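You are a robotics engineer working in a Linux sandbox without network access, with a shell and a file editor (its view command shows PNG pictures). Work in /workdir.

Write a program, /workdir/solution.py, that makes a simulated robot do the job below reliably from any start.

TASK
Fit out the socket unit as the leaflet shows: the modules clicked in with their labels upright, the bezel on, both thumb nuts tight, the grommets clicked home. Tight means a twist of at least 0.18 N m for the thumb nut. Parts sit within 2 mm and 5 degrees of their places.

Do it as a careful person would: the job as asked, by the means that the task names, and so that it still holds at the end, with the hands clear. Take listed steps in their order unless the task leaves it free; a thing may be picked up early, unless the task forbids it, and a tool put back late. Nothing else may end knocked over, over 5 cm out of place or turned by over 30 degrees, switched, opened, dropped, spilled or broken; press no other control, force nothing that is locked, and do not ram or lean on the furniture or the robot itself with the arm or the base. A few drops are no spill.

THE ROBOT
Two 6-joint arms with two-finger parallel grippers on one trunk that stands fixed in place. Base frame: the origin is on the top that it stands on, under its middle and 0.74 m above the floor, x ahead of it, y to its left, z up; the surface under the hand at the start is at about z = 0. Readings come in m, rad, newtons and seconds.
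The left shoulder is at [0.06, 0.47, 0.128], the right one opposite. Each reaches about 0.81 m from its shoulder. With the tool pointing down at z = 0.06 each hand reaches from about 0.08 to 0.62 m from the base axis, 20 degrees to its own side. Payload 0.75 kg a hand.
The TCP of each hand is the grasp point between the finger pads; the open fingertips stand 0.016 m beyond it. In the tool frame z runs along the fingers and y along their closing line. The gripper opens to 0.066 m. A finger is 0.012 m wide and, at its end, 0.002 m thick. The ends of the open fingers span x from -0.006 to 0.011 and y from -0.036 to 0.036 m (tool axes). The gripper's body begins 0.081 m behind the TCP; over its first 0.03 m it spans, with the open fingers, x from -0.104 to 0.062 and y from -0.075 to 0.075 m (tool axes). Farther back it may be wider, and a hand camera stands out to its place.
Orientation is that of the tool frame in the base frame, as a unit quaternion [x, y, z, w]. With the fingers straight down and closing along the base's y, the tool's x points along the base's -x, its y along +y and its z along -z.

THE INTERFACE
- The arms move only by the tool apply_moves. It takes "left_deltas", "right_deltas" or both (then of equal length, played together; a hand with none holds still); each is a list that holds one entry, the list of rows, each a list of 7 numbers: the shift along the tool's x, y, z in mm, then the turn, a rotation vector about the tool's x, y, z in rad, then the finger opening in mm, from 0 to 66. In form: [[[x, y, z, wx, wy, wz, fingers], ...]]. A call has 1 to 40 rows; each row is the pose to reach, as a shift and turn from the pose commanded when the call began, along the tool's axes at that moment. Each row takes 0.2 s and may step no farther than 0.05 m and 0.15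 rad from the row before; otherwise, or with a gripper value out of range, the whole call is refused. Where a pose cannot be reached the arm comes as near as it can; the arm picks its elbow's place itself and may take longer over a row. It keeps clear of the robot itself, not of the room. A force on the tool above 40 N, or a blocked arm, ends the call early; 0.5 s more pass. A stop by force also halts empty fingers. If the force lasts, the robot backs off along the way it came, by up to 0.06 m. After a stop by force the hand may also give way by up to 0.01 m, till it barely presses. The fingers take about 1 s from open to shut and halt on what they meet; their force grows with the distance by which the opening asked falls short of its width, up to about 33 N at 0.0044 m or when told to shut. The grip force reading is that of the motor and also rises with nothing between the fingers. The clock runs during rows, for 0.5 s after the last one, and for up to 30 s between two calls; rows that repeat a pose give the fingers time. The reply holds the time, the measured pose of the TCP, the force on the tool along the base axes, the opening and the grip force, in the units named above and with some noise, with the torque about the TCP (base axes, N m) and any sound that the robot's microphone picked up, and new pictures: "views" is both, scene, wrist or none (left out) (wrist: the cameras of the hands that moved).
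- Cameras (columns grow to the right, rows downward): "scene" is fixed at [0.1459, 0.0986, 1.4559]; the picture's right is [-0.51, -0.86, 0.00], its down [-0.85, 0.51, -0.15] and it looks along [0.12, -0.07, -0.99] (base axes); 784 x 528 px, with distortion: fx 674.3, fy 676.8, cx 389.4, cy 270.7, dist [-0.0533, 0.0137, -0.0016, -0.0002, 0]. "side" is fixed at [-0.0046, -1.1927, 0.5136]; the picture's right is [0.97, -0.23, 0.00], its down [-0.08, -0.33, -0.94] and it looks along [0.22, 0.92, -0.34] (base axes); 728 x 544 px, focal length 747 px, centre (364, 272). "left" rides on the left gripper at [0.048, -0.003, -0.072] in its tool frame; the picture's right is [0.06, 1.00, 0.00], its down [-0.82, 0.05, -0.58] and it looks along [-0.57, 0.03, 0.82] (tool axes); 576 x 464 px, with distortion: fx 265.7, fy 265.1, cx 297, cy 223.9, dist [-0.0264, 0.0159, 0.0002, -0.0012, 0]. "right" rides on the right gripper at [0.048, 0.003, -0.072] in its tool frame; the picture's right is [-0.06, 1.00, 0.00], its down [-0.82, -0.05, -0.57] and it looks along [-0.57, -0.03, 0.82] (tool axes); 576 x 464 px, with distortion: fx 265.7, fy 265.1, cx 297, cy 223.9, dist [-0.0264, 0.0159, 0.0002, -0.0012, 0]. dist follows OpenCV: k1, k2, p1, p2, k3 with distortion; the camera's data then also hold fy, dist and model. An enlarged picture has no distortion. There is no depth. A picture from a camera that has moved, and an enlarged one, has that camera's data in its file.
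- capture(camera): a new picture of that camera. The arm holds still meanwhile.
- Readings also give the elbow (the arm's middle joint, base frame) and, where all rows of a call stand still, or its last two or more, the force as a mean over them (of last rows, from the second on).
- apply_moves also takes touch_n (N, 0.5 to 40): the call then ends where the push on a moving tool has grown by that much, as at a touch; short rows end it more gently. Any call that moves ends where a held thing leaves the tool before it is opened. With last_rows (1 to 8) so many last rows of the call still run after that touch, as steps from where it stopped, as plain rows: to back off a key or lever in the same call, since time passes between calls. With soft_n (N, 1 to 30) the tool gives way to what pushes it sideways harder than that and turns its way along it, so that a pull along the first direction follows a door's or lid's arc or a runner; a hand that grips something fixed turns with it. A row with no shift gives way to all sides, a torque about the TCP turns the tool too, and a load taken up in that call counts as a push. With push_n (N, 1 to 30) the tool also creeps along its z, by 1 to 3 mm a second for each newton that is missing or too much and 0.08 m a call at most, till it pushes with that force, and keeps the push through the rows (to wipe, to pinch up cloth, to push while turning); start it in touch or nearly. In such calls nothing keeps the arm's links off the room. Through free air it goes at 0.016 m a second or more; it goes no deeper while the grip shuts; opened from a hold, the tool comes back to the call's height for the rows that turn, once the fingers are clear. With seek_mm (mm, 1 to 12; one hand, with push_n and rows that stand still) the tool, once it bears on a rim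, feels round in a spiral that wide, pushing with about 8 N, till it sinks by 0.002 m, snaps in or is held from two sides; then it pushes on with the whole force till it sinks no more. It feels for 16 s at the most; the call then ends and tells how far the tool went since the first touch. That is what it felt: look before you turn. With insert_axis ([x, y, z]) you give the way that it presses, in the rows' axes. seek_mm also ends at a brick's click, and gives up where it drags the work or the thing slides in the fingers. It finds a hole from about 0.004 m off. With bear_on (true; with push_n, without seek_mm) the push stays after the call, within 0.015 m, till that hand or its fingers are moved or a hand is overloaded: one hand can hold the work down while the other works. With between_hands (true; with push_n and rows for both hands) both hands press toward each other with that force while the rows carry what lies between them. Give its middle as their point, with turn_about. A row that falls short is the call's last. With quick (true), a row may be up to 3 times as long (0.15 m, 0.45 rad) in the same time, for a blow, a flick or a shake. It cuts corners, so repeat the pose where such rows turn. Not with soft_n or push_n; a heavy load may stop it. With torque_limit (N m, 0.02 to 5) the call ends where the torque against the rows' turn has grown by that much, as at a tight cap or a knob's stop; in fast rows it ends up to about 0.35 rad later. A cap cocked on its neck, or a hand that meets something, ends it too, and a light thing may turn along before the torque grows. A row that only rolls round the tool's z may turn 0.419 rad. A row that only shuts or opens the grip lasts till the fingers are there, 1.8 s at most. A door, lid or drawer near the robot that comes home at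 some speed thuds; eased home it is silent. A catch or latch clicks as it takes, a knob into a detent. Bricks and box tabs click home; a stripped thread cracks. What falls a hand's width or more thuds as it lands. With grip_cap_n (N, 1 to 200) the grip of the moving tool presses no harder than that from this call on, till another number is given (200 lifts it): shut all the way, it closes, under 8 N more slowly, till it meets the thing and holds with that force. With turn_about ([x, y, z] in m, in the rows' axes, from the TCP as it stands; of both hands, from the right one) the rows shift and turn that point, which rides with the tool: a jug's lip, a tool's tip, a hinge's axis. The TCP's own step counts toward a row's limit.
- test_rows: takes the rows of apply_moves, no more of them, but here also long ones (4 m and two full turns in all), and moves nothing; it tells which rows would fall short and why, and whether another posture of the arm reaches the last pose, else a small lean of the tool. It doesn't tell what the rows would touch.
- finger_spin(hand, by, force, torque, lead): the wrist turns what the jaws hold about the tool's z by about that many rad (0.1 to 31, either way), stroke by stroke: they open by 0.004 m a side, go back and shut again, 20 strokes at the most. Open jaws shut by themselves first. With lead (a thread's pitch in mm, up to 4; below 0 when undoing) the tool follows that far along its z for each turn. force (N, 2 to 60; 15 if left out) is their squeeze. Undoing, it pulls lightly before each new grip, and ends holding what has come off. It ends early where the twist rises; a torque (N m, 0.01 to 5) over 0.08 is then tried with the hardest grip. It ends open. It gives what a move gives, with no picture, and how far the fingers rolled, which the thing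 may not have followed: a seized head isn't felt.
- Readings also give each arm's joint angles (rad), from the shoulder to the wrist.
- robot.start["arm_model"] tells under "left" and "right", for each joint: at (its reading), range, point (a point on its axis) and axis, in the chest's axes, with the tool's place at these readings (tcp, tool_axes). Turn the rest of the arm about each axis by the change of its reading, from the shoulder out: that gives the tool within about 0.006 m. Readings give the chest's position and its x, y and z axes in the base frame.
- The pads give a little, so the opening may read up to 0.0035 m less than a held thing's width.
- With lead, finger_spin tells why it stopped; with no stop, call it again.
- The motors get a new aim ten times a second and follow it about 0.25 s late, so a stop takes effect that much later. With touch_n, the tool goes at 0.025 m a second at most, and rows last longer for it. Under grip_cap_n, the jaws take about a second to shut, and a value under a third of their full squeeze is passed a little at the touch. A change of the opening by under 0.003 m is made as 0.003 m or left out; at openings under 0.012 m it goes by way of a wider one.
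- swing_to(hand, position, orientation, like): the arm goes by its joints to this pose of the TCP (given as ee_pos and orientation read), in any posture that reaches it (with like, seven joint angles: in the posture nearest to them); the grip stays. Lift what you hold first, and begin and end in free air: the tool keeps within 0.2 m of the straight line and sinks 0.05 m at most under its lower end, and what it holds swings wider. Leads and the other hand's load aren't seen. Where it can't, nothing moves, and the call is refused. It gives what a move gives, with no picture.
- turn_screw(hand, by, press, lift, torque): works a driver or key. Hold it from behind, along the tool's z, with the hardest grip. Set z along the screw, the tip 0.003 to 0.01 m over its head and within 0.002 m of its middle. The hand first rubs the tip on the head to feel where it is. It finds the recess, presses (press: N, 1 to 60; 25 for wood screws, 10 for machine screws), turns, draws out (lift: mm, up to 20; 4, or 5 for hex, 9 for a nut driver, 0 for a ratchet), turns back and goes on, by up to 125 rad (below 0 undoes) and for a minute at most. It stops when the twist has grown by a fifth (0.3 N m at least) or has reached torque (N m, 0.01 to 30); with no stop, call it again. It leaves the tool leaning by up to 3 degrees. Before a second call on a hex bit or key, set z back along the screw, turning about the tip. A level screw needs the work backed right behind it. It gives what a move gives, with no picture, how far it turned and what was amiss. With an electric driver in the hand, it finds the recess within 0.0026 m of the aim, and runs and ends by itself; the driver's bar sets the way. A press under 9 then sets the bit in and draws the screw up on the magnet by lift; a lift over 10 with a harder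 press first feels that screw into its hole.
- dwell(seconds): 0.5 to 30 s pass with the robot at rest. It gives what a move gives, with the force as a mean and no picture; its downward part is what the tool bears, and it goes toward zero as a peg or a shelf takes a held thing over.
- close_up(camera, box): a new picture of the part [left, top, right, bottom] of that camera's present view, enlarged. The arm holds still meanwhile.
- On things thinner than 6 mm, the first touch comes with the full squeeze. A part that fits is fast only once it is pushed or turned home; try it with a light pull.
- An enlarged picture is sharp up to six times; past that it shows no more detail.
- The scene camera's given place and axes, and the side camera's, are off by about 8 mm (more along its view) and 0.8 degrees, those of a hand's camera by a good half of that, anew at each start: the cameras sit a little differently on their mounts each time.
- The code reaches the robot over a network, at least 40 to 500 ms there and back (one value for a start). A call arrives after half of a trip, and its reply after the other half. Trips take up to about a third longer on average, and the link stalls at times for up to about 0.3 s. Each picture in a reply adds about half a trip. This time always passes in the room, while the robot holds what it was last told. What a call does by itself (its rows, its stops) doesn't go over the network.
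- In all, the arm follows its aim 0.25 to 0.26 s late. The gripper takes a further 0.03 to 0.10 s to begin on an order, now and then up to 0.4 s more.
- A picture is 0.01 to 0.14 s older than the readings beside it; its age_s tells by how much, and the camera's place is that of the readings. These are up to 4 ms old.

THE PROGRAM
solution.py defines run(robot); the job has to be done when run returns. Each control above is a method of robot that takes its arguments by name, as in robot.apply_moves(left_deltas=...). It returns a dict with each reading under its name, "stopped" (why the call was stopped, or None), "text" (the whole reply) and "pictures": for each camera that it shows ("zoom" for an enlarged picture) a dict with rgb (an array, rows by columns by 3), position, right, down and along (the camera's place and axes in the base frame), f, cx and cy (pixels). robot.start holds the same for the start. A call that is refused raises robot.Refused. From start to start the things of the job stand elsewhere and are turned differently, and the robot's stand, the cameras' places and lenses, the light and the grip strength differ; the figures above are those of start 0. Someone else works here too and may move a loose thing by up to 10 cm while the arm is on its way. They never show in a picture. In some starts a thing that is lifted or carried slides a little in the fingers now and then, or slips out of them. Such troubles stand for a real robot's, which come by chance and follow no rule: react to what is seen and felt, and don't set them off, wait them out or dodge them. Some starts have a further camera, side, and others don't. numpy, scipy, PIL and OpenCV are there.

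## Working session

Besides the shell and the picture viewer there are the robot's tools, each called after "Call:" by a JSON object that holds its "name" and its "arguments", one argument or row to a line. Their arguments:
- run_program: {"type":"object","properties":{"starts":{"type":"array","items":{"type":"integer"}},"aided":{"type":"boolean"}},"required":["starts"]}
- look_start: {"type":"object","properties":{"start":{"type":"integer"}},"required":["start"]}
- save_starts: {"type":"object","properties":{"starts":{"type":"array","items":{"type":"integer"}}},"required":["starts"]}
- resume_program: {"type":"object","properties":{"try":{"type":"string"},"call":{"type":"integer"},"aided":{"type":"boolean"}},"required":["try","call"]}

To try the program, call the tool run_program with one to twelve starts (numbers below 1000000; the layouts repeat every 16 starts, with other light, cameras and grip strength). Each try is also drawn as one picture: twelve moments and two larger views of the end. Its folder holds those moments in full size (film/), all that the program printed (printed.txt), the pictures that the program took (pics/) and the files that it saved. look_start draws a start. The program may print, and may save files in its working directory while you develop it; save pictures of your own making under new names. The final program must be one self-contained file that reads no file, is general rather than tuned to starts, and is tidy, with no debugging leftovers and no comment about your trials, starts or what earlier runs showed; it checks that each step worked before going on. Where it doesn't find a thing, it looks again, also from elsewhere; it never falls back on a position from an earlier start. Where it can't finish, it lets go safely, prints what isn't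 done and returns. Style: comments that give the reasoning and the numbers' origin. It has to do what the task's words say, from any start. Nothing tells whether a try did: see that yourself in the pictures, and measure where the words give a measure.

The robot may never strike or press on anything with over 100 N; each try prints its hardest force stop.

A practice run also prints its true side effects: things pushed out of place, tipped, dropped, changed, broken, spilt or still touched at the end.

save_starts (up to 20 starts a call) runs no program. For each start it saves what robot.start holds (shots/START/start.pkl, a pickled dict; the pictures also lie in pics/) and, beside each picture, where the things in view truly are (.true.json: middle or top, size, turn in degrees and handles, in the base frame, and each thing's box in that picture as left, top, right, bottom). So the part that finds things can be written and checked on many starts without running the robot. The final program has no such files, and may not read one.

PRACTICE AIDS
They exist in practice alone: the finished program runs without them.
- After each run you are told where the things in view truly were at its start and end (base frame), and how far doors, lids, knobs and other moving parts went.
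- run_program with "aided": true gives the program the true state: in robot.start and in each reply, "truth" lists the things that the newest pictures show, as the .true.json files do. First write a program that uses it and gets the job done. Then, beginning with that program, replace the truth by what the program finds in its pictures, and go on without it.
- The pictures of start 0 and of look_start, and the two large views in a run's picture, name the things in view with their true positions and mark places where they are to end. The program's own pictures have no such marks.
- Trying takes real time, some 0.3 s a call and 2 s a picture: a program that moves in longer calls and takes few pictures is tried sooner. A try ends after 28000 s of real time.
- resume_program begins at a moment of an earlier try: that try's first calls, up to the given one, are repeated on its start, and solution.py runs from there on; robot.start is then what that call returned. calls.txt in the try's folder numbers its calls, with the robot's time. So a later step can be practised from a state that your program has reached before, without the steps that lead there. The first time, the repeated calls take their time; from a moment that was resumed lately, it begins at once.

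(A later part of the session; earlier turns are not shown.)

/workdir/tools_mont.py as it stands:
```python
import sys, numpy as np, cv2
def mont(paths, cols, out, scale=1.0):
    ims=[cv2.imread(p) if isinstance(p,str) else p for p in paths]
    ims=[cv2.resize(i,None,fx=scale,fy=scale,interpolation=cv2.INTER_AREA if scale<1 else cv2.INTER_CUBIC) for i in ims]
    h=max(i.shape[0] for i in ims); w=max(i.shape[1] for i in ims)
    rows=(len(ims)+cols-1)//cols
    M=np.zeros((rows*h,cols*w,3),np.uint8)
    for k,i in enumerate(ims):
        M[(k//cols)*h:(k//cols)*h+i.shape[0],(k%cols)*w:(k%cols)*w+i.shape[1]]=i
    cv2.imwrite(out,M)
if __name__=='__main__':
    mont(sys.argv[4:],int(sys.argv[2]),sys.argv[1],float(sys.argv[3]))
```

Call:
{"name": "run_program", "arguments": {
  "starts": [54,55,56,57,58,59,60,61]
}}

```text
start 54: the program ran to its end; ended at 1547 s after 848 calls; force stops 1, the hardest at 50 N; side effects: unit nut is still touched; picture: runs/033_start54/film.png
truly, at the start (base frame, m): socket unit housing middle [0.195, 0.004, 0.033], turned -109.0 degrees; bezel middle [0.428, 0.084, 0.019], turned -92.0 degrees; mains socket module middle [0.2, 0.31, 0.02], turned -123.0 degrees; mains socket module middle [0.291, 0.321, 0.02], turned -24.0 degrees; switch module middle [0.289, 0.209, 0.02], turned 120.0 degrees; charging module middle [0.149, -0.316, 0.011], turned -72.0 degrees; laptop module middle [0.177, -0.215, 0.011], turned -115.0 degrees; video module middle [0.048, 0.119, 0.011], turned 104.0 degrees; network module middle [0.369, -0.122, 0.011], turned 61.0 degrees; network module middle [0.31, -0.326, 0.011], turned -142.0 degrees; audio module middle [0.49, -0.099, 0.011], turned -84.0 degrees; thumb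 nut middle [0.251, -0.186, 0.007], turned 72.0 degrees; cable grommet middle [0.395, 0.261, 0.014], turned -150.0 degrees; thumb nut middle [0.375, -0.225, 0.007], turned 137.0 degrees; cable grommet middle [0.29, 0.459, 0.014], turned 29.0 degrees; bezel rest middle [0.428, 0.084, 0.007], turned -92.0 degrees
truly, at the end (base frame, m): socket unit housing middle [0.195, 0.004, 0.033], turned -109.0 degrees; bezel middle [0.195, 0.004, 0.05], turned -110.0 degrees; mains socket module middle [0.217, -0.004, 0.035], turned -109.0 degrees; mains socket module middle [0.232, 0.04, 0.035], turned -109.0 degrees; switch module middle [0.202, -0.047, 0.035], turned -110.0 degrees; charging module middle [0.192, 0.066, 0.035], turned -109.0 degrees; laptop module middle [0.184, 0.045, 0.035], turned -109.0 degrees; video module middle [0.176, 0.023, 0.035], turned -109.0 degrees; network module middle [0.169, 0.001, 0.035], turned -109.0 degrees; network module middle [0.161, -0.021, 0.035], turned -109.0 degrees; audio module middle [0.153, -0.042, 0.035], turned -109.0 degrees; thumb nut middle [0.216, 0.453, 0.319], turned 157.0 degrees; cable grommet middle [0.395, 0.261, 0.014], turned -150.0 degrees; thumb nut middle [0.375, -0.225, 0.007], turned 137.0 degrees; cable grommet middle [0.29, 0.459, 0.014], turned 29.0 degrees
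Trying anew: the bezel met the rim of its place.
Trying anew: the bezel met the rim of its place.
Trying anew: the bezel met the rim of its place.
Trying anew: the housing isn't where it was.
Trying anew: the housing isn't where it was.
Trying anew: the housing isn't where it was.
Trying anew: the housing isn't where it was.
Trying anew: the housing isn't where it was.
Trying anew: the housing isn't where it was.
Trying anew: the housing isn't where it was.
Trying anew: the housing isn't where it was.
Trying anew: the housing isn't where it was.
Not done: first thumb nut, second thumb nut, first grommet, second grommet.

start 55: the program ran to its end; ended at 2250 s after 1018 calls; force stops 0; side effects: none; picture: runs/033_start55/film.png
truly, at the start (base frame, m): socket unit housing middle [0.147, 0.015, 0.033], turned 97.0 degrees; bezel middle [0.421, 0.04, 0.019], turned -87.0 degrees; mains socket module middle [0.332, 0.367, 0.02], turned 9.0 degrees; mains socket module middle [0.374, 0.273, 0.02], turned -129.0 degrees; switch module middle [0.236, 0.227, 0.02], turned -135.0 degrees; charging module middle [0.177, -0.257, 0.011], turned 67.0 degrees; laptop module middle [0.279, -0.06, 0.011], turned 34.0 degrees; video module middle [0.41, 0.398, 0.011], turned 19.0 degrees; network module middle [0.242, -0.328, 0.011], turned 96.0 degrees; network module middle [0.319, -0.246, 0.011], turned 81.0 degrees; audio module middle [0.393, -0.344, 0.011], turned -175.0 degrees; thumb nut middle [0.074, -0.171, 0.007], turned 62.0 degrees; cable grommet middle [0.12, 0.238, 0.014], turned -99.0 degrees; thumb nut middle [0.344, -0.131, 0.007], turned -105.0 degrees; cable grommet middle [0.137, 0.3, 0.014], turned 142.0 degrees; bezel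 rest middle [0.421, 0.04, 0.007], turned -87.0 degrees
truly, at the end (base frame, m): socket unit housing middle [0.147, 0.015, 0.033], turned 97.0 degrees; bezel middle [0.147, 0.016, 0.05], turned 98.0 degrees; mains socket module middle [0.13, -0.034, 0.035], turned -83.0 degrees; mains socket module middle [0.124, 0.012, 0.035], turned 97.0 degrees; switch module middle [0.118, 0.058, 0.035], turned 98.0 degrees; charging module middle [0.178, -0.039, 0.035], turned 98.0 degrees; laptop module middle [0.175, -0.016, 0.035], turned 97.0 degrees; video module middle [0.172, 0.007, 0.035], turned 98.0 degrees; network module middle [0.169, 0.029, 0.035], turned 97.0 degrees; network module middle [0.166, 0.052, 0.035], turned 97.0 degrees; audio module middle [0.163, 0.075, 0.035], turned 97.0 degrees; thumb nut middle [0.165, 0.118, 0.061], turned -17.0 degrees; cable grommet middle [0.108, 0.111, 0.049], turned -101.0 degrees; thumb nut middle [0.191, -0.08, 0.061], turned -110.0 degrees; cable grommet middle [0.134, -0.088, 0.049], turned -174.0 degrees
Trying anew: the bezel met the rim of its place.
Trying anew: the bezel met the rim of its place.
Trying anew: the bezel met the rim of its place.
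The socket unit is fitted out.

start 56: the program ran to its end; ended at 1718 s after 1007 calls; force stops 0; side effects: none; picture: runs/033_start56/film.png
truly, at the start (base frame, m): socket unit housing middle [0.21, 0.065, 0.033], turned 89.0 degrees; bezel middle [0.428, 0.01, 0.019], turned -108.0 degrees; mains socket module middle [0.267, 0.436, 0.02], turned 3.0 degrees; mains socket module middle [0.105, 0.273, 0.02], turned -143.0 degrees; switch module middle [0.457, 0.478, 0.02], turned -73.0 degrees; charging module middle [0.167, -0.133, 0.011], turned 12.0 degrees; laptop module middle [0.461, -0.266, 0.011], turned 173.0 degrees; video module middle [0.289, 0.249, 0.011], turned -57.0 degrees; network module middle [0.312, -0.183, 0.011], turned 109.0 degrees; network module middle [0.49, -0.192, 0.011], turned -14.0 degrees; audio module middle [0.219, -0.279, 0.011], turned 49.0 degrees; thumb nut middle [0.239, -0.116, 0.007], turned -133.0 degrees; cable grommet middle [0.455, 0.245, 0.014], turned -6.0 degrees; thumb nut middle [0.403, -0.214, 0.007], turned 36.0 degrees; cable grommet middle [0.391, 0.252, 0.014], turned -62.0 degrees; bezel rest middle [0.428, 0.01, 0.007], turned -108.0 degrees
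truly, at the end (base frame, m): socket unit housing middle [0.21, 0.065, 0.033], turned 89.0 degrees; bezel middle [0.211, 0.065, 0.05], turned 89.0 degrees; mains socket module middle [0.187, 0.065, 0.035], turned -91.0 degrees; mains socket module middle [0.186, 0.019, 0.035], turned -91.0 degrees; switch module middle [0.188, 0.111, 0.035], turned 89.0 degrees; charging module middle [0.232, 0.007, 0.035], turned 89.0 degrees; laptop module middle [0.233, 0.03, 0.035], turned 89.0 degrees; video module middle [0.233, 0.053, 0.035], turned 89.0 degrees; network module middle [0.234, 0.076, 0.035], turned 89.0 degrees; network module middle [0.234, 0.099, 0.035], turned 89.0 degrees; audio module middle [0.235, 0.122, 0.035], turned 89.0 degrees; thumb nut middle [0.239, -0.036, 0.061], turned -135.0 degrees; cable grommet middle [0.182, -0.035, 0.049], turned -76.0 degrees; thumb nut middle [0.243, 0.164, 0.061], turned 76.0 degrees; cable grommet middle [0.186, 0.165, 0.049], turned -89.0 degrees
Trying anew: the audio module isn't where it was.
Trying anew: the first thumb nut isn't where it was.
The socket unit is fitted out.

start 57: the program ran to its end; ended at 1329 s after 652 calls; force stops 0; side effects: unit nut is still touched; picture: runs/033_start57/film.png
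truly, at the start (base frame, m): socket unit housing middle [0.232, -0.009, 0.033], turned -85.0 degrees; bezel middle [0.419, 0.064, 0.019], turned -95.0 degrees; mains socket module middle [0.144, 0.283, 0.02], turned 150.0 degrees; mains socket module middle [0.093, 0.117, 0.02], turned 50.0 degrees; switch module middle [0.401, 0.336, 0.02], turned -158.0 degrees; charging module middle [0.194, -0.255, 0.011], turned -8.0 degrees; laptop module middle [0.166, -0.353, 0.011], turned -12.0 degrees; video module middle [0.282, 0.191, 0.011], turned -44.0 degrees; network module middle [0.322, -0.213, 0.011], turned -137.0 degrees; network module middle [0.3, -0.38, 0.011], turned -101.0 degrees; audio module middle [0.461, -0.126, 0.011], turned -52.0 degrees; thumb nut middle [0.387, -0.147, 0.007], turned 77.0 degrees; cable grommet middle [0.394, 0.432, 0.014], turned 56.0 degrees; thumb nut middle [0.313, -0.283, 0.007], turned 155.0 degrees; cable grommet middle [0.311, 0.358, 0.014], turned -151.0 degrees; bezel rest middle [0.419, 0.064, 0.007], turned -95.0 degrees
truly, at the end (base frame, m): socket unit housing middle [0.232, -0.009, 0.033], turned -85.0 degrees; bezel middle [0.232, -0.009, 0.05], turned -85.0 degrees; mains socket module middle [0.251, 0.039, 0.035], turned 95.0 degrees; mains socket module middle [0.255, -0.007, 0.035], turned 95.0 degrees; switch module middle [0.259, -0.052, 0.035], turned -85.0 degrees; charging module middle [0.203, 0.047, 0.035], turned -85.0 degrees; laptop module middle [0.205, 0.024, 0.035], turned -85.0 degrees; video module middle [0.207, 0.001, 0.035], turned -85.0 degrees; network module middle [0.209, -0.022, 0.035], turned -85.0 degrees; network module middle [0.211, -0.045, 0.035], turned -85.0 degrees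; audio module middle [0.213, -0.068, 0.035], turned -85.0 degrees; thumb nut middle [0.22, -0.45, 0.321], turned 52.0 degrees; cable grommet middle [0.394, 0.432, 0.014], turned 56.0 degrees; thumb nut middle [0.313, -0.283, 0.007], turned 155.0 degrees; cable grommet middle [0.311, 0.358, 0.014], turned -151.0 degrees
Trying anew: no place was found for the first thumb nut.
Trying anew: no place was found for the first thumb nut.
Trying anew: no place was found for the first thumb nut.
Trying anew: no place was found for the first thumb nut.
Trying anew: no place was found for the first thumb nut.
Trying anew: no place was found for the first thumb nut.
Trying anew: no place was found for the first thumb nut.
Trying anew: no place was found for the first thumb nut.
Trying anew: no place was found for the first thumb nut.
Trying anew: no place was found for the first thumb nut.
Not done: first thumb nut, second thumb nut, first grommet, second grommet.

start 58: the program ran to its end; ended at 923 s after 468 calls; force stops 1, the hardest at 40 N; side effects: none; picture: runs/033_start58/film.png
truly, at the start (base frame, m): socket unit housing middle [0.159, 0.045, 0.033], turned -105.0 degrees; bezel middle [0.374, -0.025, 0.019], turned -94.0 degrees; mains socket module middle [0.299, 0.184, 0.02], turned -177.0 degrees; mains socket module middle [0.367, 0.154, 0.02], turned -97.0 degrees; switch module middle [0.039, 0.303, 0.02], turned -149.0 degrees; charging module middle [0.251, -0.162, 0.011], turned 95.0 degrees; laptop module middle [0.229, -0.357, 0.011], turned -46.0 degrees; video module middle [0.403, 0.262, 0.011], turned -93.0 degrees; network module middle [0.066, -0.198, 0.011], turned -25.0 degrees; network module middle [0.415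, -0.335, 0.011], turned -84.0 degrees; audio module middle [0.142, -0.207, 0.011], turned 176.0 degrees; thumb nut middle [0.233, -0.249, 0.007], turned -61.0 degrees; cable grommet middle [0.006, 0.164, 0.014], turned -65.0 degrees; thumb nut middle [0.325, -0.247, 0.007], turned 79.0 degrees; cable grommet middle [0.255, 0.368, 0.014], turned -127.0 degrees; bezel rest middle [0.374, -0.025, 0.007], turned -94.0 degrees
truly, at the end (base frame, m): socket unit housing middle [0.159, 0.045, 0.033], turned -105.0 degrees; bezel middle [0.374, -0.025, 0.019], turned -94.0 degrees; mains socket module middle [0.193, 0.083, 0.035], turned 75.0 degrees; mains socket module middle [0.182, 0.039, 0.035], turned -105.0 degrees; switch module middle [0.17, -0.006, 0.035], turned -105.0 degrees; charging module middle [0.151, 0.106, 0.035], turned -105.0 degrees; laptop module middle [0.145, 0.084, 0.035], turned -105.0 degrees; video module middle [0.139, 0.062, 0.035], turned -105.0 degrees; network module middle [0.133, 0.04, 0.035], turned -105.0 degrees; network module middle [0.415, -0.335, 0.011], turned -84.0 degrees; audio module middle [0.142, -0.207, 0.011], turned 176.0 degrees; thumb nut middle [0.233, -0.249, 0.007], turned -61.0 degrees; cable grommet middle [0.006, 0.164, 0.014], turned -65.0 degrees; thumb nut middle [0.325, -0.247, 0.007], turned 79.0 degrees; cable grommet middle [0.255, 0.368, 0.014], turned -127.0 degrees
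Trying anew: no way was found to take the yellow network module to its place.
Trying anew: no way was found to take the yellow network module to its place.
Trying anew: no way was found to take the yellow network module to its place.
Trying anew: no way was found to take the yellow network module to its place.
Trying anew: no way was found to take the yellow network module to its place.
Trying anew: no way was found to take the yellow network module to its place.
Trying anew: no way was found to take the yellow network module to its place.
Trying anew: no way was found to take the yellow network module to its place.
Trying anew: no way was found to take the yellow network module to its place.
Trying anew: no way was found to take the yellow network module to its place.
Not done: yellow network module, audio module, bezel, first thumb nut, second thumb nut, first grommet, second grommet.

start 59: the program ran to its end; ended at 1448 s after 664 calls; force stops 0; side effects: unit nut is still touched; picture: runs/033_start59/film.png
truly, at the start (base frame, m): socket unit housing middle [0.209, 0.077, 0.033], turned -64.0 degrees; bezel middle [0.45, 0.112, 0.019], turned -89.0 degrees; mains socket module middle [0.243, 0.462, 0.02], turned -137.0 degrees; mains socket module middle [0.298, 0.297, 0.02], turned -91.0 degrees; switch module middle [0.37, 0.291, 0.02], turned -86.0 degrees; charging module middle [0.39, -0.066, 0.011], turned 3.0 degrees; laptop module middle [0.228, -0.275, 0.011], turned -77.0 degrees; video module middle [0.261, 0.38, 0.011], turned 15.0 degrees; network module middle [0.46, -0.083, 0.011], turned -168.0 degrees; network module middle [0.233, -0.192, 0.011], turned 64.0 degrees; audio module middle [0.301, -0.296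, 0.011], turned -174.0 degrees; thumb nut middle [0.346, -0.137, 0.007], turned 87.0 degrees; cable grommet middle [0.171, 0.28, 0.014], turned -177.0 degrees; thumb nut middle [0.373, -0.227, 0.007], turned -98.0 degrees; cable grommet middle [0.461, 0.487, 0.014], turned 3.0 degrees; bezel rest middle [0.45, 0.112, 0.007], turned -89.0 degrees
truly, at the end (base frame, m): socket unit housing middle [0.209, 0.077, 0.033], turned -64.0 degrees; bezel middle [0.208, 0.078, 0.05], turned -63.0 degrees; mains socket module middle [0.23, 0.088, 0.035], turned 116.0 degrees; mains socket module middle [0.209, 0.129, 0.035], turned 117.0 degrees; switch module middle [0.25, 0.047, 0.035], turned -64.0 degrees; charging module middle [0.162, 0.118, 0.035], turned -64.0 degrees; laptop module middle [0.172, 0.098, 0.035], turned -64.0 degrees; video module middle [0.183, 0.077, 0.035], turned -64.0 degrees; network module middle [0.193, 0.057, 0.035], turned -64.0 degrees; network module middle [0.203, 0.036, 0.035], turned -64.0 degrees; audio module middle [0.213, 0.015, 0.035], turned -64.0 degrees; thumb nut middle [0.214, -0.449, 0.316], turned 30.0 degrees; cable grommet middle [0.171, 0.28, 0.014], turned -177.0 degrees; thumb nut middle [0.373, -0.227, 0.007], turned -98.0 degrees; cable grommet middle [0.461, 0.487, 0.014], turned 3.0 degrees
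Trying anew: no place was found for the first thumb nut.
Trying anew: no place was found for the first thumb nut.
Trying anew: no place was found for the first thumb nut.
Trying anew: no place was found for the first thumb nut.
Trying anew: no place was found for the first thumb nut.
Trying anew: no place was found for the first thumb nut.
Trying anew: no place was found for the first thumb nut.
Trying anew: no place was found for the first thumb nut.
Trying anew: no place was found for the first thumb nut.
Trying anew: no place was found for the first thumb nut.
Not done: first thumb nut, second thumb nut, first grommet, second grommet.

start 60: the program ran to its end; ended at 2119 s after 999 calls; force stops 3, the hardest at 41 N; side effects: none; picture: runs/033_start60/film.png
truly, at the start (base frame, m): socket unit housing middle [0.194, -0.152, 0.033], turned -103.0 degrees; bezel middle [0.456, -0.09, 0.019], turned -89.0 degrees; mains socket module middle [0.139, 0.244, 0.02], turned -151.0 degrees; mains socket module middle [0.304, 0.076, 0.02], turned -57.0 degrees; switch module middle [0.509, 0.221, 0.02], turned 163.0 degrees; charging module middle [0.151, -0.338, 0.011], turned 88.0 degrees; laptop module middle [0.325, -0.047, 0.011], turned 176.0 degrees; video module middle [0.349, 0.161, 0.011], turned 13.0 degrees; network module middle [0.259, -0.49, 0.011], turned -52.0 degrees; network module middle [0.422, -0.36, 0.011], turned -94.0 degrees; audio module middle [0.387, -0.479, 0.011], turned 159.0 degrees; thumb nut middle [0.34, -0.12, 0.007], turned -96.0 degrees; cable grommet middle [0.322, 0.303, 0.014], turned 84.0 degrees; thumb nut middle [0.433, -0.277, 0.007], turned -117.0 degrees; cable grommet middle [0.19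, 0.049, 0.014], turned -48.0 degrees; bezel rest middle [0.456, -0.09, 0.007], turned -89.0 degrees
truly, at the end (base frame, m): socket unit housing middle [0.193, -0.154, 0.033], turned -103.0 degrees; bezel middle [0.192, -0.153, 0.05], turned -103.0 degrees; mains socket module middle [0.216, -0.159, 0.035], turned 77.0 degrees; mains socket module middle [0.226, -0.114, 0.035], turned -103.0 degrees; switch module middle [0.205, -0.204, 0.035], turned -103.0 degrees; charging module middle [0.183, -0.093, 0.035], turned -103.0 degrees; laptop module middle [0.178, -0.115, 0.035], turned -103.0 degrees; video module middle [0.172, -0.137, 0.035], turned -103.0 degrees; network module middle [0.167, -0.16, 0.035], turned -103.0 degrees; network module middle [0.162, -0.182, 0.035], turned -103.0 degrees; audio module middle [0.157, -0.205, 0.035], turned -103.0 degrees; thumb nut middle [0.14, -0.244, 0.061], turned -153.0 degrees; cable grommet middle [0.195, -0.257, 0.049], turned 21.0 degrees; thumb nut middle [0.185, -0.049, 0.061], turned -80.0 degrees; cable grommet middle [0.241, -0.062, 0.049], turned -54.0 degrees
Trying anew: the video module isn't where it was.
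The socket unit is fitted out.

start 61: the program ran to its end; ended at 890 s after 492 calls; force stops 2, the hardest at 47 N; side effects: none; picture: runs/033_start61/film.png
truly, at the start (base frame, m): socket unit housing middle [0.207, -0.019, 0.033], turned -60.0 degrees; bezel middle [0.434, -0.063, 0.019], turned -87.0 degrees; mains socket module middle [0.398, 0.272, 0.02], turned -3.0 degrees; mains socket module middle [0.142, 0.308, 0.02], turned 79.0 degrees; switch module middle [0.135, 0.185, 0.02], turned -40.0 degrees; charging module middle [0.411, -0.364, 0.011], turned 91.0 degrees; laptop module middle [0.34, -0.317, 0.011], turned -16.0 degrees; video module middle [0.3, 0.182, 0.011], turned 112.0 degrees; network module middle [0.313, -0.239, 0.011], turned 49.0 degrees; network module middle [0.112, -0.204, 0.011], turned -141.0 degrees; audio module middle [0.194, -0.327, 0.011], turned 155.0 degrees; thumb nut middle [0.453, -0.423, 0.007], turned 97.0 degrees; cable grommet middle [0.51, 0.115, 0.014], turned 3.0 degrees; thumb nut middle [0.458, -0.236, 0.007], turned 123.0 degrees; cable grommet middle [0.346, 0.398, 0.014], turned 112.0 degrees; bezel rest middle [0.434, -0.063, 0.007], turned -87.0 degrees
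truly, at the end (base frame, m): socket unit housing middle [0.207, -0.019, 0.033], turned -60.0 degrees; bezel middle [0.434, -0.063, 0.019], turned -87.0 degrees; mains socket module middle [0.204, 0.033, 0.035], turned -59.0 degrees; mains socket module middle [0.228, -0.007, 0.035], turned 120.0 degrees; switch module middle [0.251, -0.047, 0.035], turned -60.0 degrees; charging module middle [0.158, 0.019, 0.035], turned -60.0 degrees; laptop module middle [0.169, -0.002, 0.055], turned -59.0 degrees; video module middle [0.3, 0.182, 0.011], turned 112.0 degrees; network module middle [0.313, -0.239, 0.011], turned 49.0 degrees; network module middle [0.112, -0.204, 0.011], turned -141.0 degrees; audio module middle [0.194, -0.327, 0.011], turned 155.0 degrees; thumb nut middle [0.453, -0.423, 0.007], turned 97.0 degrees; cable grommet middle [0.51, 0.115, 0.014], turned 3.0 degrees; thumb nut middle [0.458, -0.236, 0.007], turned 123.0 degrees; cable grommet middle [0.346, 0.398, 0.014], turned 112.0 degrees
Trying anew: the right arm was stopped: stopped in row 3 (right hand): the held thing left the tool; the commanded pose is now the measured one.
Trying anew: the right arm was stopped: stopped in row 3 (right hand): the held thing left the tool; the commanded pose is now the measured one.
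Trying anew: the right arm was stopped: stopped in row 4 (right hand): the held thing left the tool; the commanded pose is now the measured one.
Trying anew: the right arm was stopped: stopped in row 4 (right hand): the held thing left the tool; the commanded pose is now the measured one.
Trying anew: the right arm was stopped: stopped in row 4 (right hand): the held thing left the tool; the commanded pose is now the measured one.
Trying anew: the right arm was stopped: stopped in row 4 (right hand): the held thing left the tool; the commanded pose is now the measured one.
Trying anew: the right arm was stopped: stopped in row 4 (right hand): the held thing left the tool; the commanded pose is now the measured one.
Not done: laptop module, video module, blue network module, yellow network module, audio module, bezel, first thumb nut, second thumb nut, first grommet, second grommet.
```

```bash
cd /workdir; for s in 54 57 59; do echo "--- $s"; grep -n "== bezel" runs/033_start$s/out.txt; sed -n '/== audio/,$p' runs/033_start$s/out.txt | cut -c1-150 | head -75; done
```

```text
--- 54
412:== bezel True call 732 t=1204 wall=759 cpu=106
== audio module True call 647 t=1119 wall=694 cpu=96
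    173 measure bezel 0.83 [ 0.65 -1.2   1.04 -0.1  -0.74  0.14]
   face bezel 0.0 1.0
   grip 0.0203 0.021
    174 inspect 0.73 [-0.23 -2.02 -0.85 -0.52 -0.17 -0.12]
bezel left 0 0 0 None
    175 inspect 0.75 [-0.18 -0.44 -0.04 -0.06 -0.11 -0.07]
    176 measure_housing housing 0.72 [-0.06 -0.06 -0.61  0.37 -0.48 -0.05]
    177 inspect 0.77 [-0.01 -0.16 -0.03 -0.01  0.01  0.06]
    178 sight 0.76 [-0.18 -0.06 -0.09 -0.2   0.07 -0.07]
   lined 0.032 0.0013
    179 inspect 0.78 [ 0.06  0.05 -0.3  -0.24  0.42 -0.02]
    180 sight 0.77 [ 0.1   0.19  0.43 -0.04  0.15 -0.09]
   lined 0.022 0.0004
   lower 0.011 [-0.12 -0.73 18.44 -5.73 -0.89  3.39] [-1.2  1.7 11.5]
Trying anew: the bezel met the rim of its place.
bezel left 0 0 0 None
    181 inspect 0.75 [ 0.14  0.59  0.03 -0.45  0.04 -0.04]
    182 measure_housing housing 0.71 [ 0.33  0.03 -0.55 -0.06 -0.15  0.13]
    183 inspect 0.78 [ 0.09  0.18 -0.01 -0.06  0.02  0.04]
    184 sight 0.76 [-0.23 -0.04  0.31  0.11  0.02 -0.09]
   lined 0.032 0.0013
    185 inspect 0.78 [-0.18 -0.58  0.05  0.17  0.02  0.02]
    186 sight 0.75 [-0.05  0.08  0.39  0.31 -0.01  0.02]
    187 inspect 0.78 [ 0.05  0.15  0.02 -0.05  0.04 -0.01]
    188 sight 0.76 [-0.1  -0.07 -0.12 -0.08  0.02 -0.01]
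   lined 0.022 0.0003
   lower 0.011 [  0.78  -1.14  17.65  -4.1  -12.3    0.91] [ 0.  -2.3 15.2]
Trying anew: the bezel met the rim of its place.
bezel left 0 0 0 None
    189 inspect 0.74 [-0.11 -0.1   0.29 -0.92 -0.23 -0.05]
    190 measure_housing housing 0.71 [ 0.35  0.45 -0.25 -0.11 -0.    0.1 ]
    191 inspect 0.78 [ 0.39  1.07 -0.1  -0.3   0.2   0.03]
    192 sight 0.77 [-0.09 -0.47  0.17  0.05 -0.07 -0.07]
   lined 0.032 0.0006
    193 inspect 0.78 [-0.33 -1.03  0.    0.26 -0.01  0.02]
    194 sight 0.75 [-0.2   0.12  0.35  0.29 -0.04  0.01]
   lined 0.022 0.0006
   lower 0.011 [ 0.02 -0.08 18.66 -0.24 -0.69  0.11] [-0.9  2.5 11.7]
Trying anew: the bezel met the rim of its place.
bezel left 0 0 0 None
    195 inspect 0.76 [ 0.47  1.45 -0.56 -1.18  0.69 -0.03]
    196 measure_housing housing 0.71 [ 0.12 -0.04 -0.36 -0.29  0.11  0.06]
    197 inspect 0.79 [-0.2  -0.6  -0.03  0.09 -0.07  0.06]
    198 sight 0.74 [-0.04 -0.21 -0.04  0.13 -0.04  0.02]
   lined 0.032 0.0007
    199 inspect 0.78 [-0.17 -0.55  0.04  0.17  0.06 -0.01]
    200 sight 0.73 [-0.14  0.15  0.05  0.07  0.01 -0.04]
   lined 0.022 0.0006
   lower 0.011 [-0.63 -1.12 11.98 -1.49  1.51 -0.35] [-0.1 -2.   0.5]
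   lower 0.0075 [-0.72 -1.12  7.9   0.15  2.75 -2.9 ] [ 0.  -2.4  0.5]
    201 inspect 0.81 [ 0.31  0.83 -0.55 -0.66  0.56 -0.05]
   in 9.6627
    202 measure_housing housing 0.83 [ 0.28 -0.06  0.11 -0.2  -0.04 -0.07]
    203 proud 0.83 [ 0.44  0.27 -0.26 -0.1   0.23 -0.13]
    204 proud 0.83 [ 0.44  0.27 -5.25 -0.1   0.23 -0.13]
    205 proud 0.83 [  0.23  -0.26 -11.17   0.09   0.21  -0.13]
   proud [ 0.83 -0.26  0.83 -0.25  0.83 -0.17]
    206 measure_housing housing 0.84 [ 0.19 -0.3   0.1  -0.02  0.04  0.01]
    207 proud 0.83 [ 0.48  0.41 -0.09 -0.14  0.24 -0.14]
    208 proud 0.83 [ 0.48  0.43 -5.08 -0.15  0.23 -0.14]
    209 proud 0.83 [  0.46   0.52 -11.02  -0.18   0.18  -0.15]
   proud [ 0.83 -0.09  0.83 -0.08  0.83 -0.02]
== bezel True call 732 t=1204 wall=759 cpu=106
    210 measure first thumb nut 0.78 [-0.23 -1.16  0.03  0.04 -0.02 -4.  ]
   face first thumb nut 0.0 1.0
   grip 0.0252 0.028
    211 inspect 0.83 [ 0.73  0.39  0.53 -0.9   0.64  0.  ]
first thumb nut right 0 12 1 [ 0.3  -0.05  0.01]
    212 inspect 0.83 [ 0.03 -0.07  0.09  0.03  0.34  0.  ]
   set down [ 0.3   0.36 -0.99 -0.84 -1.05 -0.68] [ 2.3  1.3 11.9]
    213 measure first thumb nut 0.77 [-0.56  0.9   0.36  0.03  0.03 -4.  ]
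   face first thumb nut 0.0 1.0
   MISS [-0.    0.01 -0.02  0.    0.01  0.01]
   grip 0.0268 0.028
--- 57
366:== bezel True call 627 t=1266 wall=725 cpu=98
== audio module True call 591 t=1213 wall=692 cpu=93
    164 measure bezel 0.87 [ 1.14 -0.18  0.7  -0.12 -0.55  0.2 ]
   face bezel 0.0 1.0
   grip 0.0205 0.021
    165 inspect 0.71 [-0.52  0.37  0.33 -0.64 -0.26 -0.1 ]
bezel left 0 0 0 None
    166 inspect 0.71 [ 0.01 -0.32 -0.11  0.21  0.21 -0.01]
    167 measure_housing housing 0.69 [-0.05  1.14  0.21 -0.11 -0.88 -0.08]
    168 inspect 0.75 [ 0.03  0.28 -0.13 -0.17 -0.14  0.  ]
    169 sight 0.74 [-0.11  0.16  0.32  0.3   0.12  0.09]
   lined 0.032 0.0009
    170 inspect 0.73 [-0.01  0.04 -0.16  0.09  0.1   0.02]
    171 sight 0.74 [ 0.07 -0.08 -0.21 -0.07 -0.04  0.02]
   lined 0.022 0.0005
   lower 0.011 [-0.05  0.45  8.61  3.13  3.78  0.74] [ 1.8 -3.5 -0.7]
   lower 0.0075 [ 0.01  0.42  7.44 -2.47  0.86  0.23] [ 2.4 -7.9 -3.3]
    172 inspect 0.77 [ 0.05 -0.21 -0.    0.15  0.31  0.05]
   in 7.922
    173 measure_housing housing 0.85 [ 0.46 -0.99 -0.45 -0.27  0.23  0.01]
    174 proud 0.83 [-0.09  0.06  0.1  -0.05 -0.21 -0.11]
    175 proud 0.83 [-0.1   0.06 -4.89 -0.04 -0.22 -0.11]
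    176 proud 0.78 [ -0.01  -0.59 -10.83   0.16  -0.1   -0.06]
   proud [0.83 0.1  0.83 0.11 0.78 0.17]
    177 measure_housing housing 0.85 [-0.01  0.34 -0.01  0.01  0.03 -0.01]
    178 proud 0.83 [-0.07  0.01 -0.05 -0.06 -0.23 -0.12]
    179 proud 0.83 [-0.07  0.01 -5.04 -0.06 -0.23 -0.12]
    180 proud 0.80 [ -0.05  -0.62 -10.98   0.15  -0.19  -0.05]
   proud [ 0.83 -0.05  0.83 -0.04  0.8   0.02]
== bezel True call 627 t=1266 wall=725 cpu=98
    181 measure first thumb nut 0.78 [ 0.01 -0.52 -1.88 -0.04  0.02 -4.  ]
   face first thumb nut 0.0 1.0
   grip 0.027 0.028
    182 inspect 0.83 [ 0.64  0.66  1.21 -0.09  0.44 -0.02]
Trying anew: no place was found for the first thumb nut.
Trying anew: no place was found for the first thumb nut.
Trying anew: no place was found for the first thumb nut.
Trying anew: no place was found for the first thumb nut.
Trying anew: no place was found for the first thumb nut.
Trying anew: no place was found for the first thumb nut.
Trying anew: no place was found for the first thumb nut.
Trying anew: no place was found for the first thumb nut.
Trying anew: no place was found for the first thumb nut.
Trying anew: no place was found for the first thumb nut.
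== first thumb nut False call 650 t=1321 wall=761 cpu=112
Not done: first thumb nut, second thumb nut, first grommet, second grommet.
--- 59
355:== bezel True call 639 t=1384 wall=781 cpu=100
== audio module True call 607 t=1342 wall=752 cpu=95
    154 measure bezel 0.84 [ 1.73 -1.06 -0.33  0.34 -0.44  0.09]
   face bezel 0.0 1.0
   grip 0.0205 0.021
    155 inspect 0.75 [-0.05 -2.01 -0.01 -0.69  0.02  0.17]
bezel left 0 0 0 None
    156 inspect 0.72 [-0.14  0.21  0.59  0.21 -0.16 -0.04]
    157 measure_housing housing 0.71 [ 0.27  0.45 -0.91  0.64 -0.32 -0.02]
    158 inspect 0.77 [ 0.14 -0.2  -0.22 -0.09  0.   -0.01]
    159 sight 0.77 [ 0.18  0.09  0.05 -0.07  0.02 -0.02]
   lined 0.032 0.001
    160 inspect 0.79 [-0.46  0.95  0.19 -0.17 -0.07  0.03]
    161 sight 0.76 [-0.36 -0.22  0.22 -0.06  0.09 -0.05]
   lined 0.022 0.0008
   lower 0.011 [ 0.66  0.21 10.05  2.08 -2.88 -0.77] [ 0.1 -0.4 -0.5]
   lower 0.0087 [ 0.16  0.2   8.15  2.08 -2.86 -0.74] [-0.6  2.9  1.3]
    162 inspect 0.79 [ 0.07 -0.14 -0.14 -0.05  0.07 -0.  ]
   in 8.407
    163 measure_housing housing 0.88 [ 0.19 -0.02  0.45  0.12  0.65  0.18]
    164 proud 0.83 [-0.68  0.41  0.05  0.16 -0.72  0.01]
    165 proud 0.83 [-0.65  0.36 -4.94  0.18 -0.7   0.01]
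    166 proud 0.73 [-0.01  0.27 -9.72  0.65 -0.05 -0.27]
   proud [0.83 0.05 0.83 0.06 0.73 1.28]
    167 measure_housing housing 0.87 [-0.08 -0.27 -0.   -0.01  0.   -0.02]
    168 proud 0.83 [-0.61  0.43  0.04  0.14 -0.67  0.  ]
    169 proud 0.83 [-0.62  0.45 -4.94  0.13 -0.66  0.  ]
    170 proud 0.63 [-0.07  0.82 -9.02  0.75 -0.34 -0.19]
   proud [0.83 0.04 0.83 0.06 0.63 1.98]
== bezel True call 639 t=1384 wall=781 cpu=100
    171 measure first thumb nut 0.78 [ 0.42  0.77  0.09  0.02  0.05 -8.02]
   face first thumb nut 0.0 1.0
   grip 0.0257 0.028
    172 inspect 0.81 [ 0.77  1.73  1.55 -0.22 -0.42 -0.  ]
Trying anew: no place was found for the first thumb nut.
Trying anew: no place was found for the first thumb nut.
Trying anew: no place was found for the first thumb nut.
Trying anew: no place was found for the first thumb nut.
Trying anew: no place was found for the first thumb nut.
Trying anew: no place was found for the first thumb nut.
Trying anew: no place was found for the first thumb nut.
Trying anew: no place was found for the first thumb nut.
Trying anew: no place was found for the first thumb nut.
Trying anew: no place was found for the first thumb nut.
== first thumb nut False call 662 t=1440 wall=816 cpu=114
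Not done: first thumb nut, second thumb nut, first grommet, second grommet.
```

```bash
cd /workdir && sed -n '/== charging/,$p' runs/033_start61/out.txt | cut -c1-150 | head -90; grep -c MISS runs/033_start*/out.txt
```

```text
== charging module True call 289 t=583 wall=396 cpu=61
    85 undisturbed video module 0.46 [-0.46  0.16 -0.   -0.02 -0.12  0.5 ]
    86 undisturbed blue network module 0.52 [ 0.05  0.44 -0.   -0.07  0.09 -0.4 ]
    87 undisturbed first thumb nut 0.59 [-1.19 -0.4  -0.01  0.08  0.07  0.  ]
    88 measure laptop module 0.86 [-2.99 -1.05  0.6  -0.19  0.06  0.24]
   grip 0.0438 0.0448
    89 inspect 0.81 [-3.07  1.32  6.18 -0.08 -0.17 -0.11]
laptop module right 0 -90 1 [ 0.27 -0.21  0.01]
    90 inspect 0.80 [-0.06 -0.09  0.01  0.2  -0.2  -0.15]
   set down [ 0.9   1.35  4.77  6.48 -5.95 -0.21] [-1.6 -2.2 27.4]
    91 undisturbed video module 0.48 [ 0.17  0.5  -0.   -0.04 -0.09  1.03]
    92 undisturbed first thumb nut 0.58 [-1.37 -0.28 -0.01  0.09  0.06 -0.  ]
    93 measure laptop module 0.78 [-1.76  2.14  0.1  -0.08 -0.08 -0.38]
   grip 0.0438 0.0448
    94 inspect 0.83 [ 0.58  0.47  7.13  0.14 -0.15  0.24]
laptop module right 0 -48 0 [ 0.25 -0.2   0.04]
    95 inspect 0.85 [ 0.63  0.17  0.25  0.19  0.11 -0.3 ]
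   set down [ 0.08 -0.13  1.78  6.18  1.53 -3.25] [ 1.7 -0.6 15.2]
    96 undisturbed video module 0.46 [-0.18  0.2  -0.   -0.05 -0.09  0.51]
    97 measure laptop module 0.77 [-5.53 -0.23  0.99 -0.2  -0.08  0.41]
   face laptop module 5.277 3.962
    98 undisturbed video module 0.44 [-0.6   0.28  0.01 -0.02 -0.08  0.47]
    99 undisturbed first thumb nut 0.59 [-1.13 -0.38 -0.01  0.09  0.06  0.  ]
    100 measure laptop module 0.77 [ 0.25  0.16 -0.38 -0.01 -0.02 -0.18]
   face laptop module 3.9365 5.2524
   grip 0.0213 0.0223
    101 inspect 0.83 [-0.43 -2.55  5.1   0.02  0.18 -0.07]
laptop module right 90 0 0 None
    102 inspect 0.73 [ 0.01  0.09  0.57 -0.83  0.59  0.31]
    103 measure_housing housing 0.79 [ 0.54  2.08  0.29 -0.2  -0.66  0.05]
    104 inspect 0.78 [-0.09 -0.13 -0.35  1.1  -0.34  0.01]
    105 sight 0.66 [ 0.41  0.34 -0.46 -0.37 -0.02  0.  ]
   lined 0.043 0.0008
   MISS [ 0.   -0.02 -0.   -0.    0.    0.01]
    106 inspect 0.72 [ -1.09  -0.61   1.89   5.11 -10.41  -0.11]
    107 sight 0.66 [-0.28  0.12  0.14 -0.08 -0.01 -0.01]
    108 inspect 0.84 [ -1.28  -0.71   2.78   6.55 -11.04   0.12]
    109 sight 0.72 [-0.21 -0.43  0.11  0.5  -0.25 -0.05]
    110 inspect 0.67 [ 0.28  0.12 -2.86 -0.51  1.06 -0.05]
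    111 sight 0.69 [0.52 0.31 0.25 0.13 0.13 0.12]
   lined 0.033 0.0004
   lower 0.022 [ -4.43  -1.32  22.01 -15.45   6.84   4.98] [-3.3 -1.5 11.5]
   lower 0.0203 [ -4.99  -1.24  20.62 -15.42   0.89   9.15] [-0.2 11.   3.3]
    112 inspect 0.62 [ 0.74  0.36 -3.62 -3.12  5.27 -0.6 ]
   in 19.8083
    113 measure_housing housing 0.81 [-0.55 -0.55 -0.64 -0.31  0.1   0.  ]
    114 proud 0.40 [ 2.08  0.67 -2.37  1.11  0.19  0.21]
    115 proud 0.43 [ 3.1   0.37 -1.36  2.88  1.09  0.2 ]
    116 proud 0.40 [ 1.16 -4.66 12.34  0.33 -2.08 -0.97]
   proud [ 0.4  -2.37  0.43  3.64  0.4  23.34]
   lower 0.0006 [ 1.46 -0.64 14.1  14.58 -3.57 -1.07] [-1.1 -6.4 37.3]
   press right 13 [ 1.34 -0.64 13.98 10.12 -3.03 -0.74] [-0.7 -7.5 23.6] 
   press right 16 [ 1.43 -0.74 13.98 10.14 -3.04 -0.76] [-1.4 -5.3 30.1] 
   press right 19 [ 1.43 -0.73 13.98  8.48 -1.95 -0.61] [-2.2 -2.9 33.4] 
Trying anew: the right arm was stopped: stopped in row 3 (right hand): the held thing left the tool; the commanded pose is now the measured one.
    117 measure_housing housing 0.76 [-0.06 -0.   -0.41  0.13 -0.14 -0.05]
    118 proud 0.46 [ 3.18 -0.22 -1.13  0.39 -0.08  0.03]
    119 proud 0.43 [ 2.3  -2.48  6.41  4.43  2.57  0.24]
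    120 proud 0.32 [ 1.82 -3.4   6.1  -0.81  1.13 -0.42]
   proud [ 0.46 -1.13  0.43 11.41  0.32 17.1 ]
Trying anew: the right arm was stopped: stopped in row 3 (right hand): the held thing left the tool; the commanded pose is now the measured one.
    121 measure_housing housing 0.74 [-0.03 -0.2   0.65  0.01  0.08  0.05]
    122 proud 0.33 [ 2.11  0.55 -2.74  0.94  0.46 -2.01]
    123 proud 0.46 [ 2.11 -2.4   6.76  4.03  2.07  0.25]
    124 proud 0.49 [ 1.54 -5.77 12.26  4.94  3.26 -0.55]
   proud [ 0.33 -2.74  0.46 11.76  0.49 23.26]
   lower 0.0203 [-0.79 -0.02 19.22 -3.78  3.33 -3.02] [-0.1  1.3  4. ]
   press right 13 [ 0.15 -0.36 15.48 -3.    0.17  2.19] [ 0.1 -2.9 14.8] stops so far: 2, the hardest at 47 N
   press right 16 [ 0.9  -0.16 14.61  1.49 -0.38 -0.05] [ 0.3  0.6 20.7] stops so far: 2, the hardest at 47 N
   press right 19 [ 1.02 -0.07 14.3   3.19 -1.55  1.49] [ 2.3  8.6 29.4] stops so far: 2, the hardest at 47 N
   press right 22 [ 1.03 -0.05 14.14  4.28  0.14 -0.35] [ 2.4  9.7 34.5] stops so far: 2, the hardest at 47 N
   press right 25 [ 0.91 -0.09 14.07  2.04 -3.19  1.5 ] [ 1.5  9.5 36.6] stops so far: 2, the hardest at 47 N
Trying anew: the right arm was stopped: stopped in row 4 (right hand): the held thing left the tool; the commanded pose is now the measured one.
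    125 measure_housing housing 0.76 [-0.06  0.41 -0.45 -0.1   0.01 -0.11]
    126 proud 0.46 [ 2.31 -0.65  2.91  5.88  3.6   0.29]
    127 proud 0.49 [ 3.83 -1.99  8.37  4.52  2.27  1.24]
    128 proud 0.32 [ 2.77 -0.61  3.16 -2.21  1.5   2.18]
   proud [ 0.46  2.91  0.49 13.37  0.32 14.16]
   lower 0.0104 [-1.48  0.79 14.05  1.39 -1.89 -3.51] [ 0.5  3.7 14. ]
   press right 13 [-1.67  0.48 13.85  3.13 -3.01 -1.05] [ 0.7  5.  19.6] stops so far: 2, the hardest at 47 N
   press right 16 [-1.68  0.08 13.65  3.41 -3.15  6.01] [-0.1 -2.7 19.3] stops so far: 2, the hardest at 47 N
   press right 19 [-1.68  0.08 13.65  3.41 -3.15  6.01] [-1.9 -5.5 21.9] stops so far: 2, the hardest at 47 N
   press right 22 [-1.57  0.08 13.55  3.42 -3.17  5.99] [-1.  -3.  26.3] stops so far: 2, the hardest at 47 N
   press right 25 [-1.57  0.08 13.55  3.42 -3.17  5.99] [ 1.7 10.1 36. ] stops so far: 2, the hardest at 47 N
Trying anew: the right arm was stopped: stopped in row 4 (right hand): the held thing left the tool; the commanded pose is now the measured one.
    129 measure_housing housing 0.77 [ 0.18 -0.36  0.15  0.1  -0.16  0.05]
    130 proud 0.53 [ 4.13 -2.11 13.48  5.96  3.16  0.36]
    131 proud 0.49 [ 3.98 -1.94  8.69  4.58  2.15  0.63]
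    132 proud 0.34 [ 3.09 -0.72  4.59 -1.83  1.82  1.55]
   proud [ 0.53 13.48  0.49 13.69  0.34 15.59]
runs/033_start54/out.txt:3
runs/033_start55/out.txt:2
runs/033_start56/out.txt:5
runs/033_start57/out.txt:0
runs/033_start58/out.txt:0
runs/033_start59/out.txt:0
runs/033_start60/out.txt:1
runs/033_start61/out.txt:1
```

```bash
cd /workdir && R=runs/033_start61; python tools_mont.py tmp/m.png 4 1 $R/dbg101.jpg $R/dbg102.jpg $R/dbg104.jpg $R/dbg105.jpg $R/dbg106.jpg $R/dbg108.jpg $R/dbg110.jpg $R/dbg112.jpg $R/dbg113.jpg $R/dbg115.jpg $R/dbg116.jpg $R/dbg130.jpg; grep -h "inspect" $R/out.txt | cut -c1-70 | head -24
```

```text
    10 inspect 0.75 [ 0.66 -0.42  1.36  0.2  -0.12  0.3 ]
    11 inspect 0.70 [-0.13  0.13  0.53 -0.1   0.47 -0.06]
    13 inspect 0.75 [ 0.05 -0.04 -0.09 -0.07 -0.12 -0.07]
    15 inspect 0.76 [ 0.   -0.04 -0.07 -0.02 -0.06 -0.04]
    17 inspect 0.69 [ 0.02  0.04 -0.03 -0.26  0.11  0.  ]
    26 inspect 0.79 [-0.48 -0.21  0.02  0.02  0.01 -0.05]
    27 inspect 0.71 [-0.14  0.18  0.17 -0.1   0.15  0.01]
    29 inspect 0.74 [ 0.07 -0.08 -0.11  0.12 -0.11 -0.03]
    31 inspect 0.76 [-0.03 -0.01  0.03 -0.05 -0.07 -0.01]
    33 inspect 0.64 [ 0.03  0.05 -0.05 -0.45  0.28 -0.02]
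    42 inspect 0.69 [ 0.21 -0.53  1.44 -0.14  0.03 -0.24]
    43 inspect 0.66 [ 0.03  0.29  0.17 -0.45  0.75 -0.17]
    45 inspect 0.70 [-0.03 -0.21 -0.23  0.44 -0.76  0.21]
    47 inspect 0.72 [ 0.05  0.02 -0.04 -0.18 -0.28  0.15]
    49 inspect 0.66 [-0.02 -0.09 -0.13 -0.21 -0.34 -0.04]
    59 inspect 0.83 [-0.36 -4.85  3.12 -0.28 -0.05  1.  ]
    60 inspect 0.80 [-0.12  0.19 -0.28  0.19  0.13 -0.05]
    65 inspect 0.83 [ 0.1  -0.25 -0.11 -0.01  0.16 -0.31]
    66 inspect 0.85 [ 1.07  1.09 -0.43 -2.12  4.41  0.16]
    73 inspect 0.79 [ 0.28 -0.9   0.91 -0.18 -0.06  0.55]
    74 inspect 0.75 [ 0.27  0.25  0.68 -0.02 -0.28 -0.33]
    76 inspect 0.79 [-0.13 -0.08 -0.18  0.11  0.36  0.01]
    78 inspect 0.74 [ 0.01 -0.03 -0.04  0.2   0.08  0.11]
    80 inspect 0.64 [-0.15  0.04 -0.35 -0.57  0.35  0.14]
```

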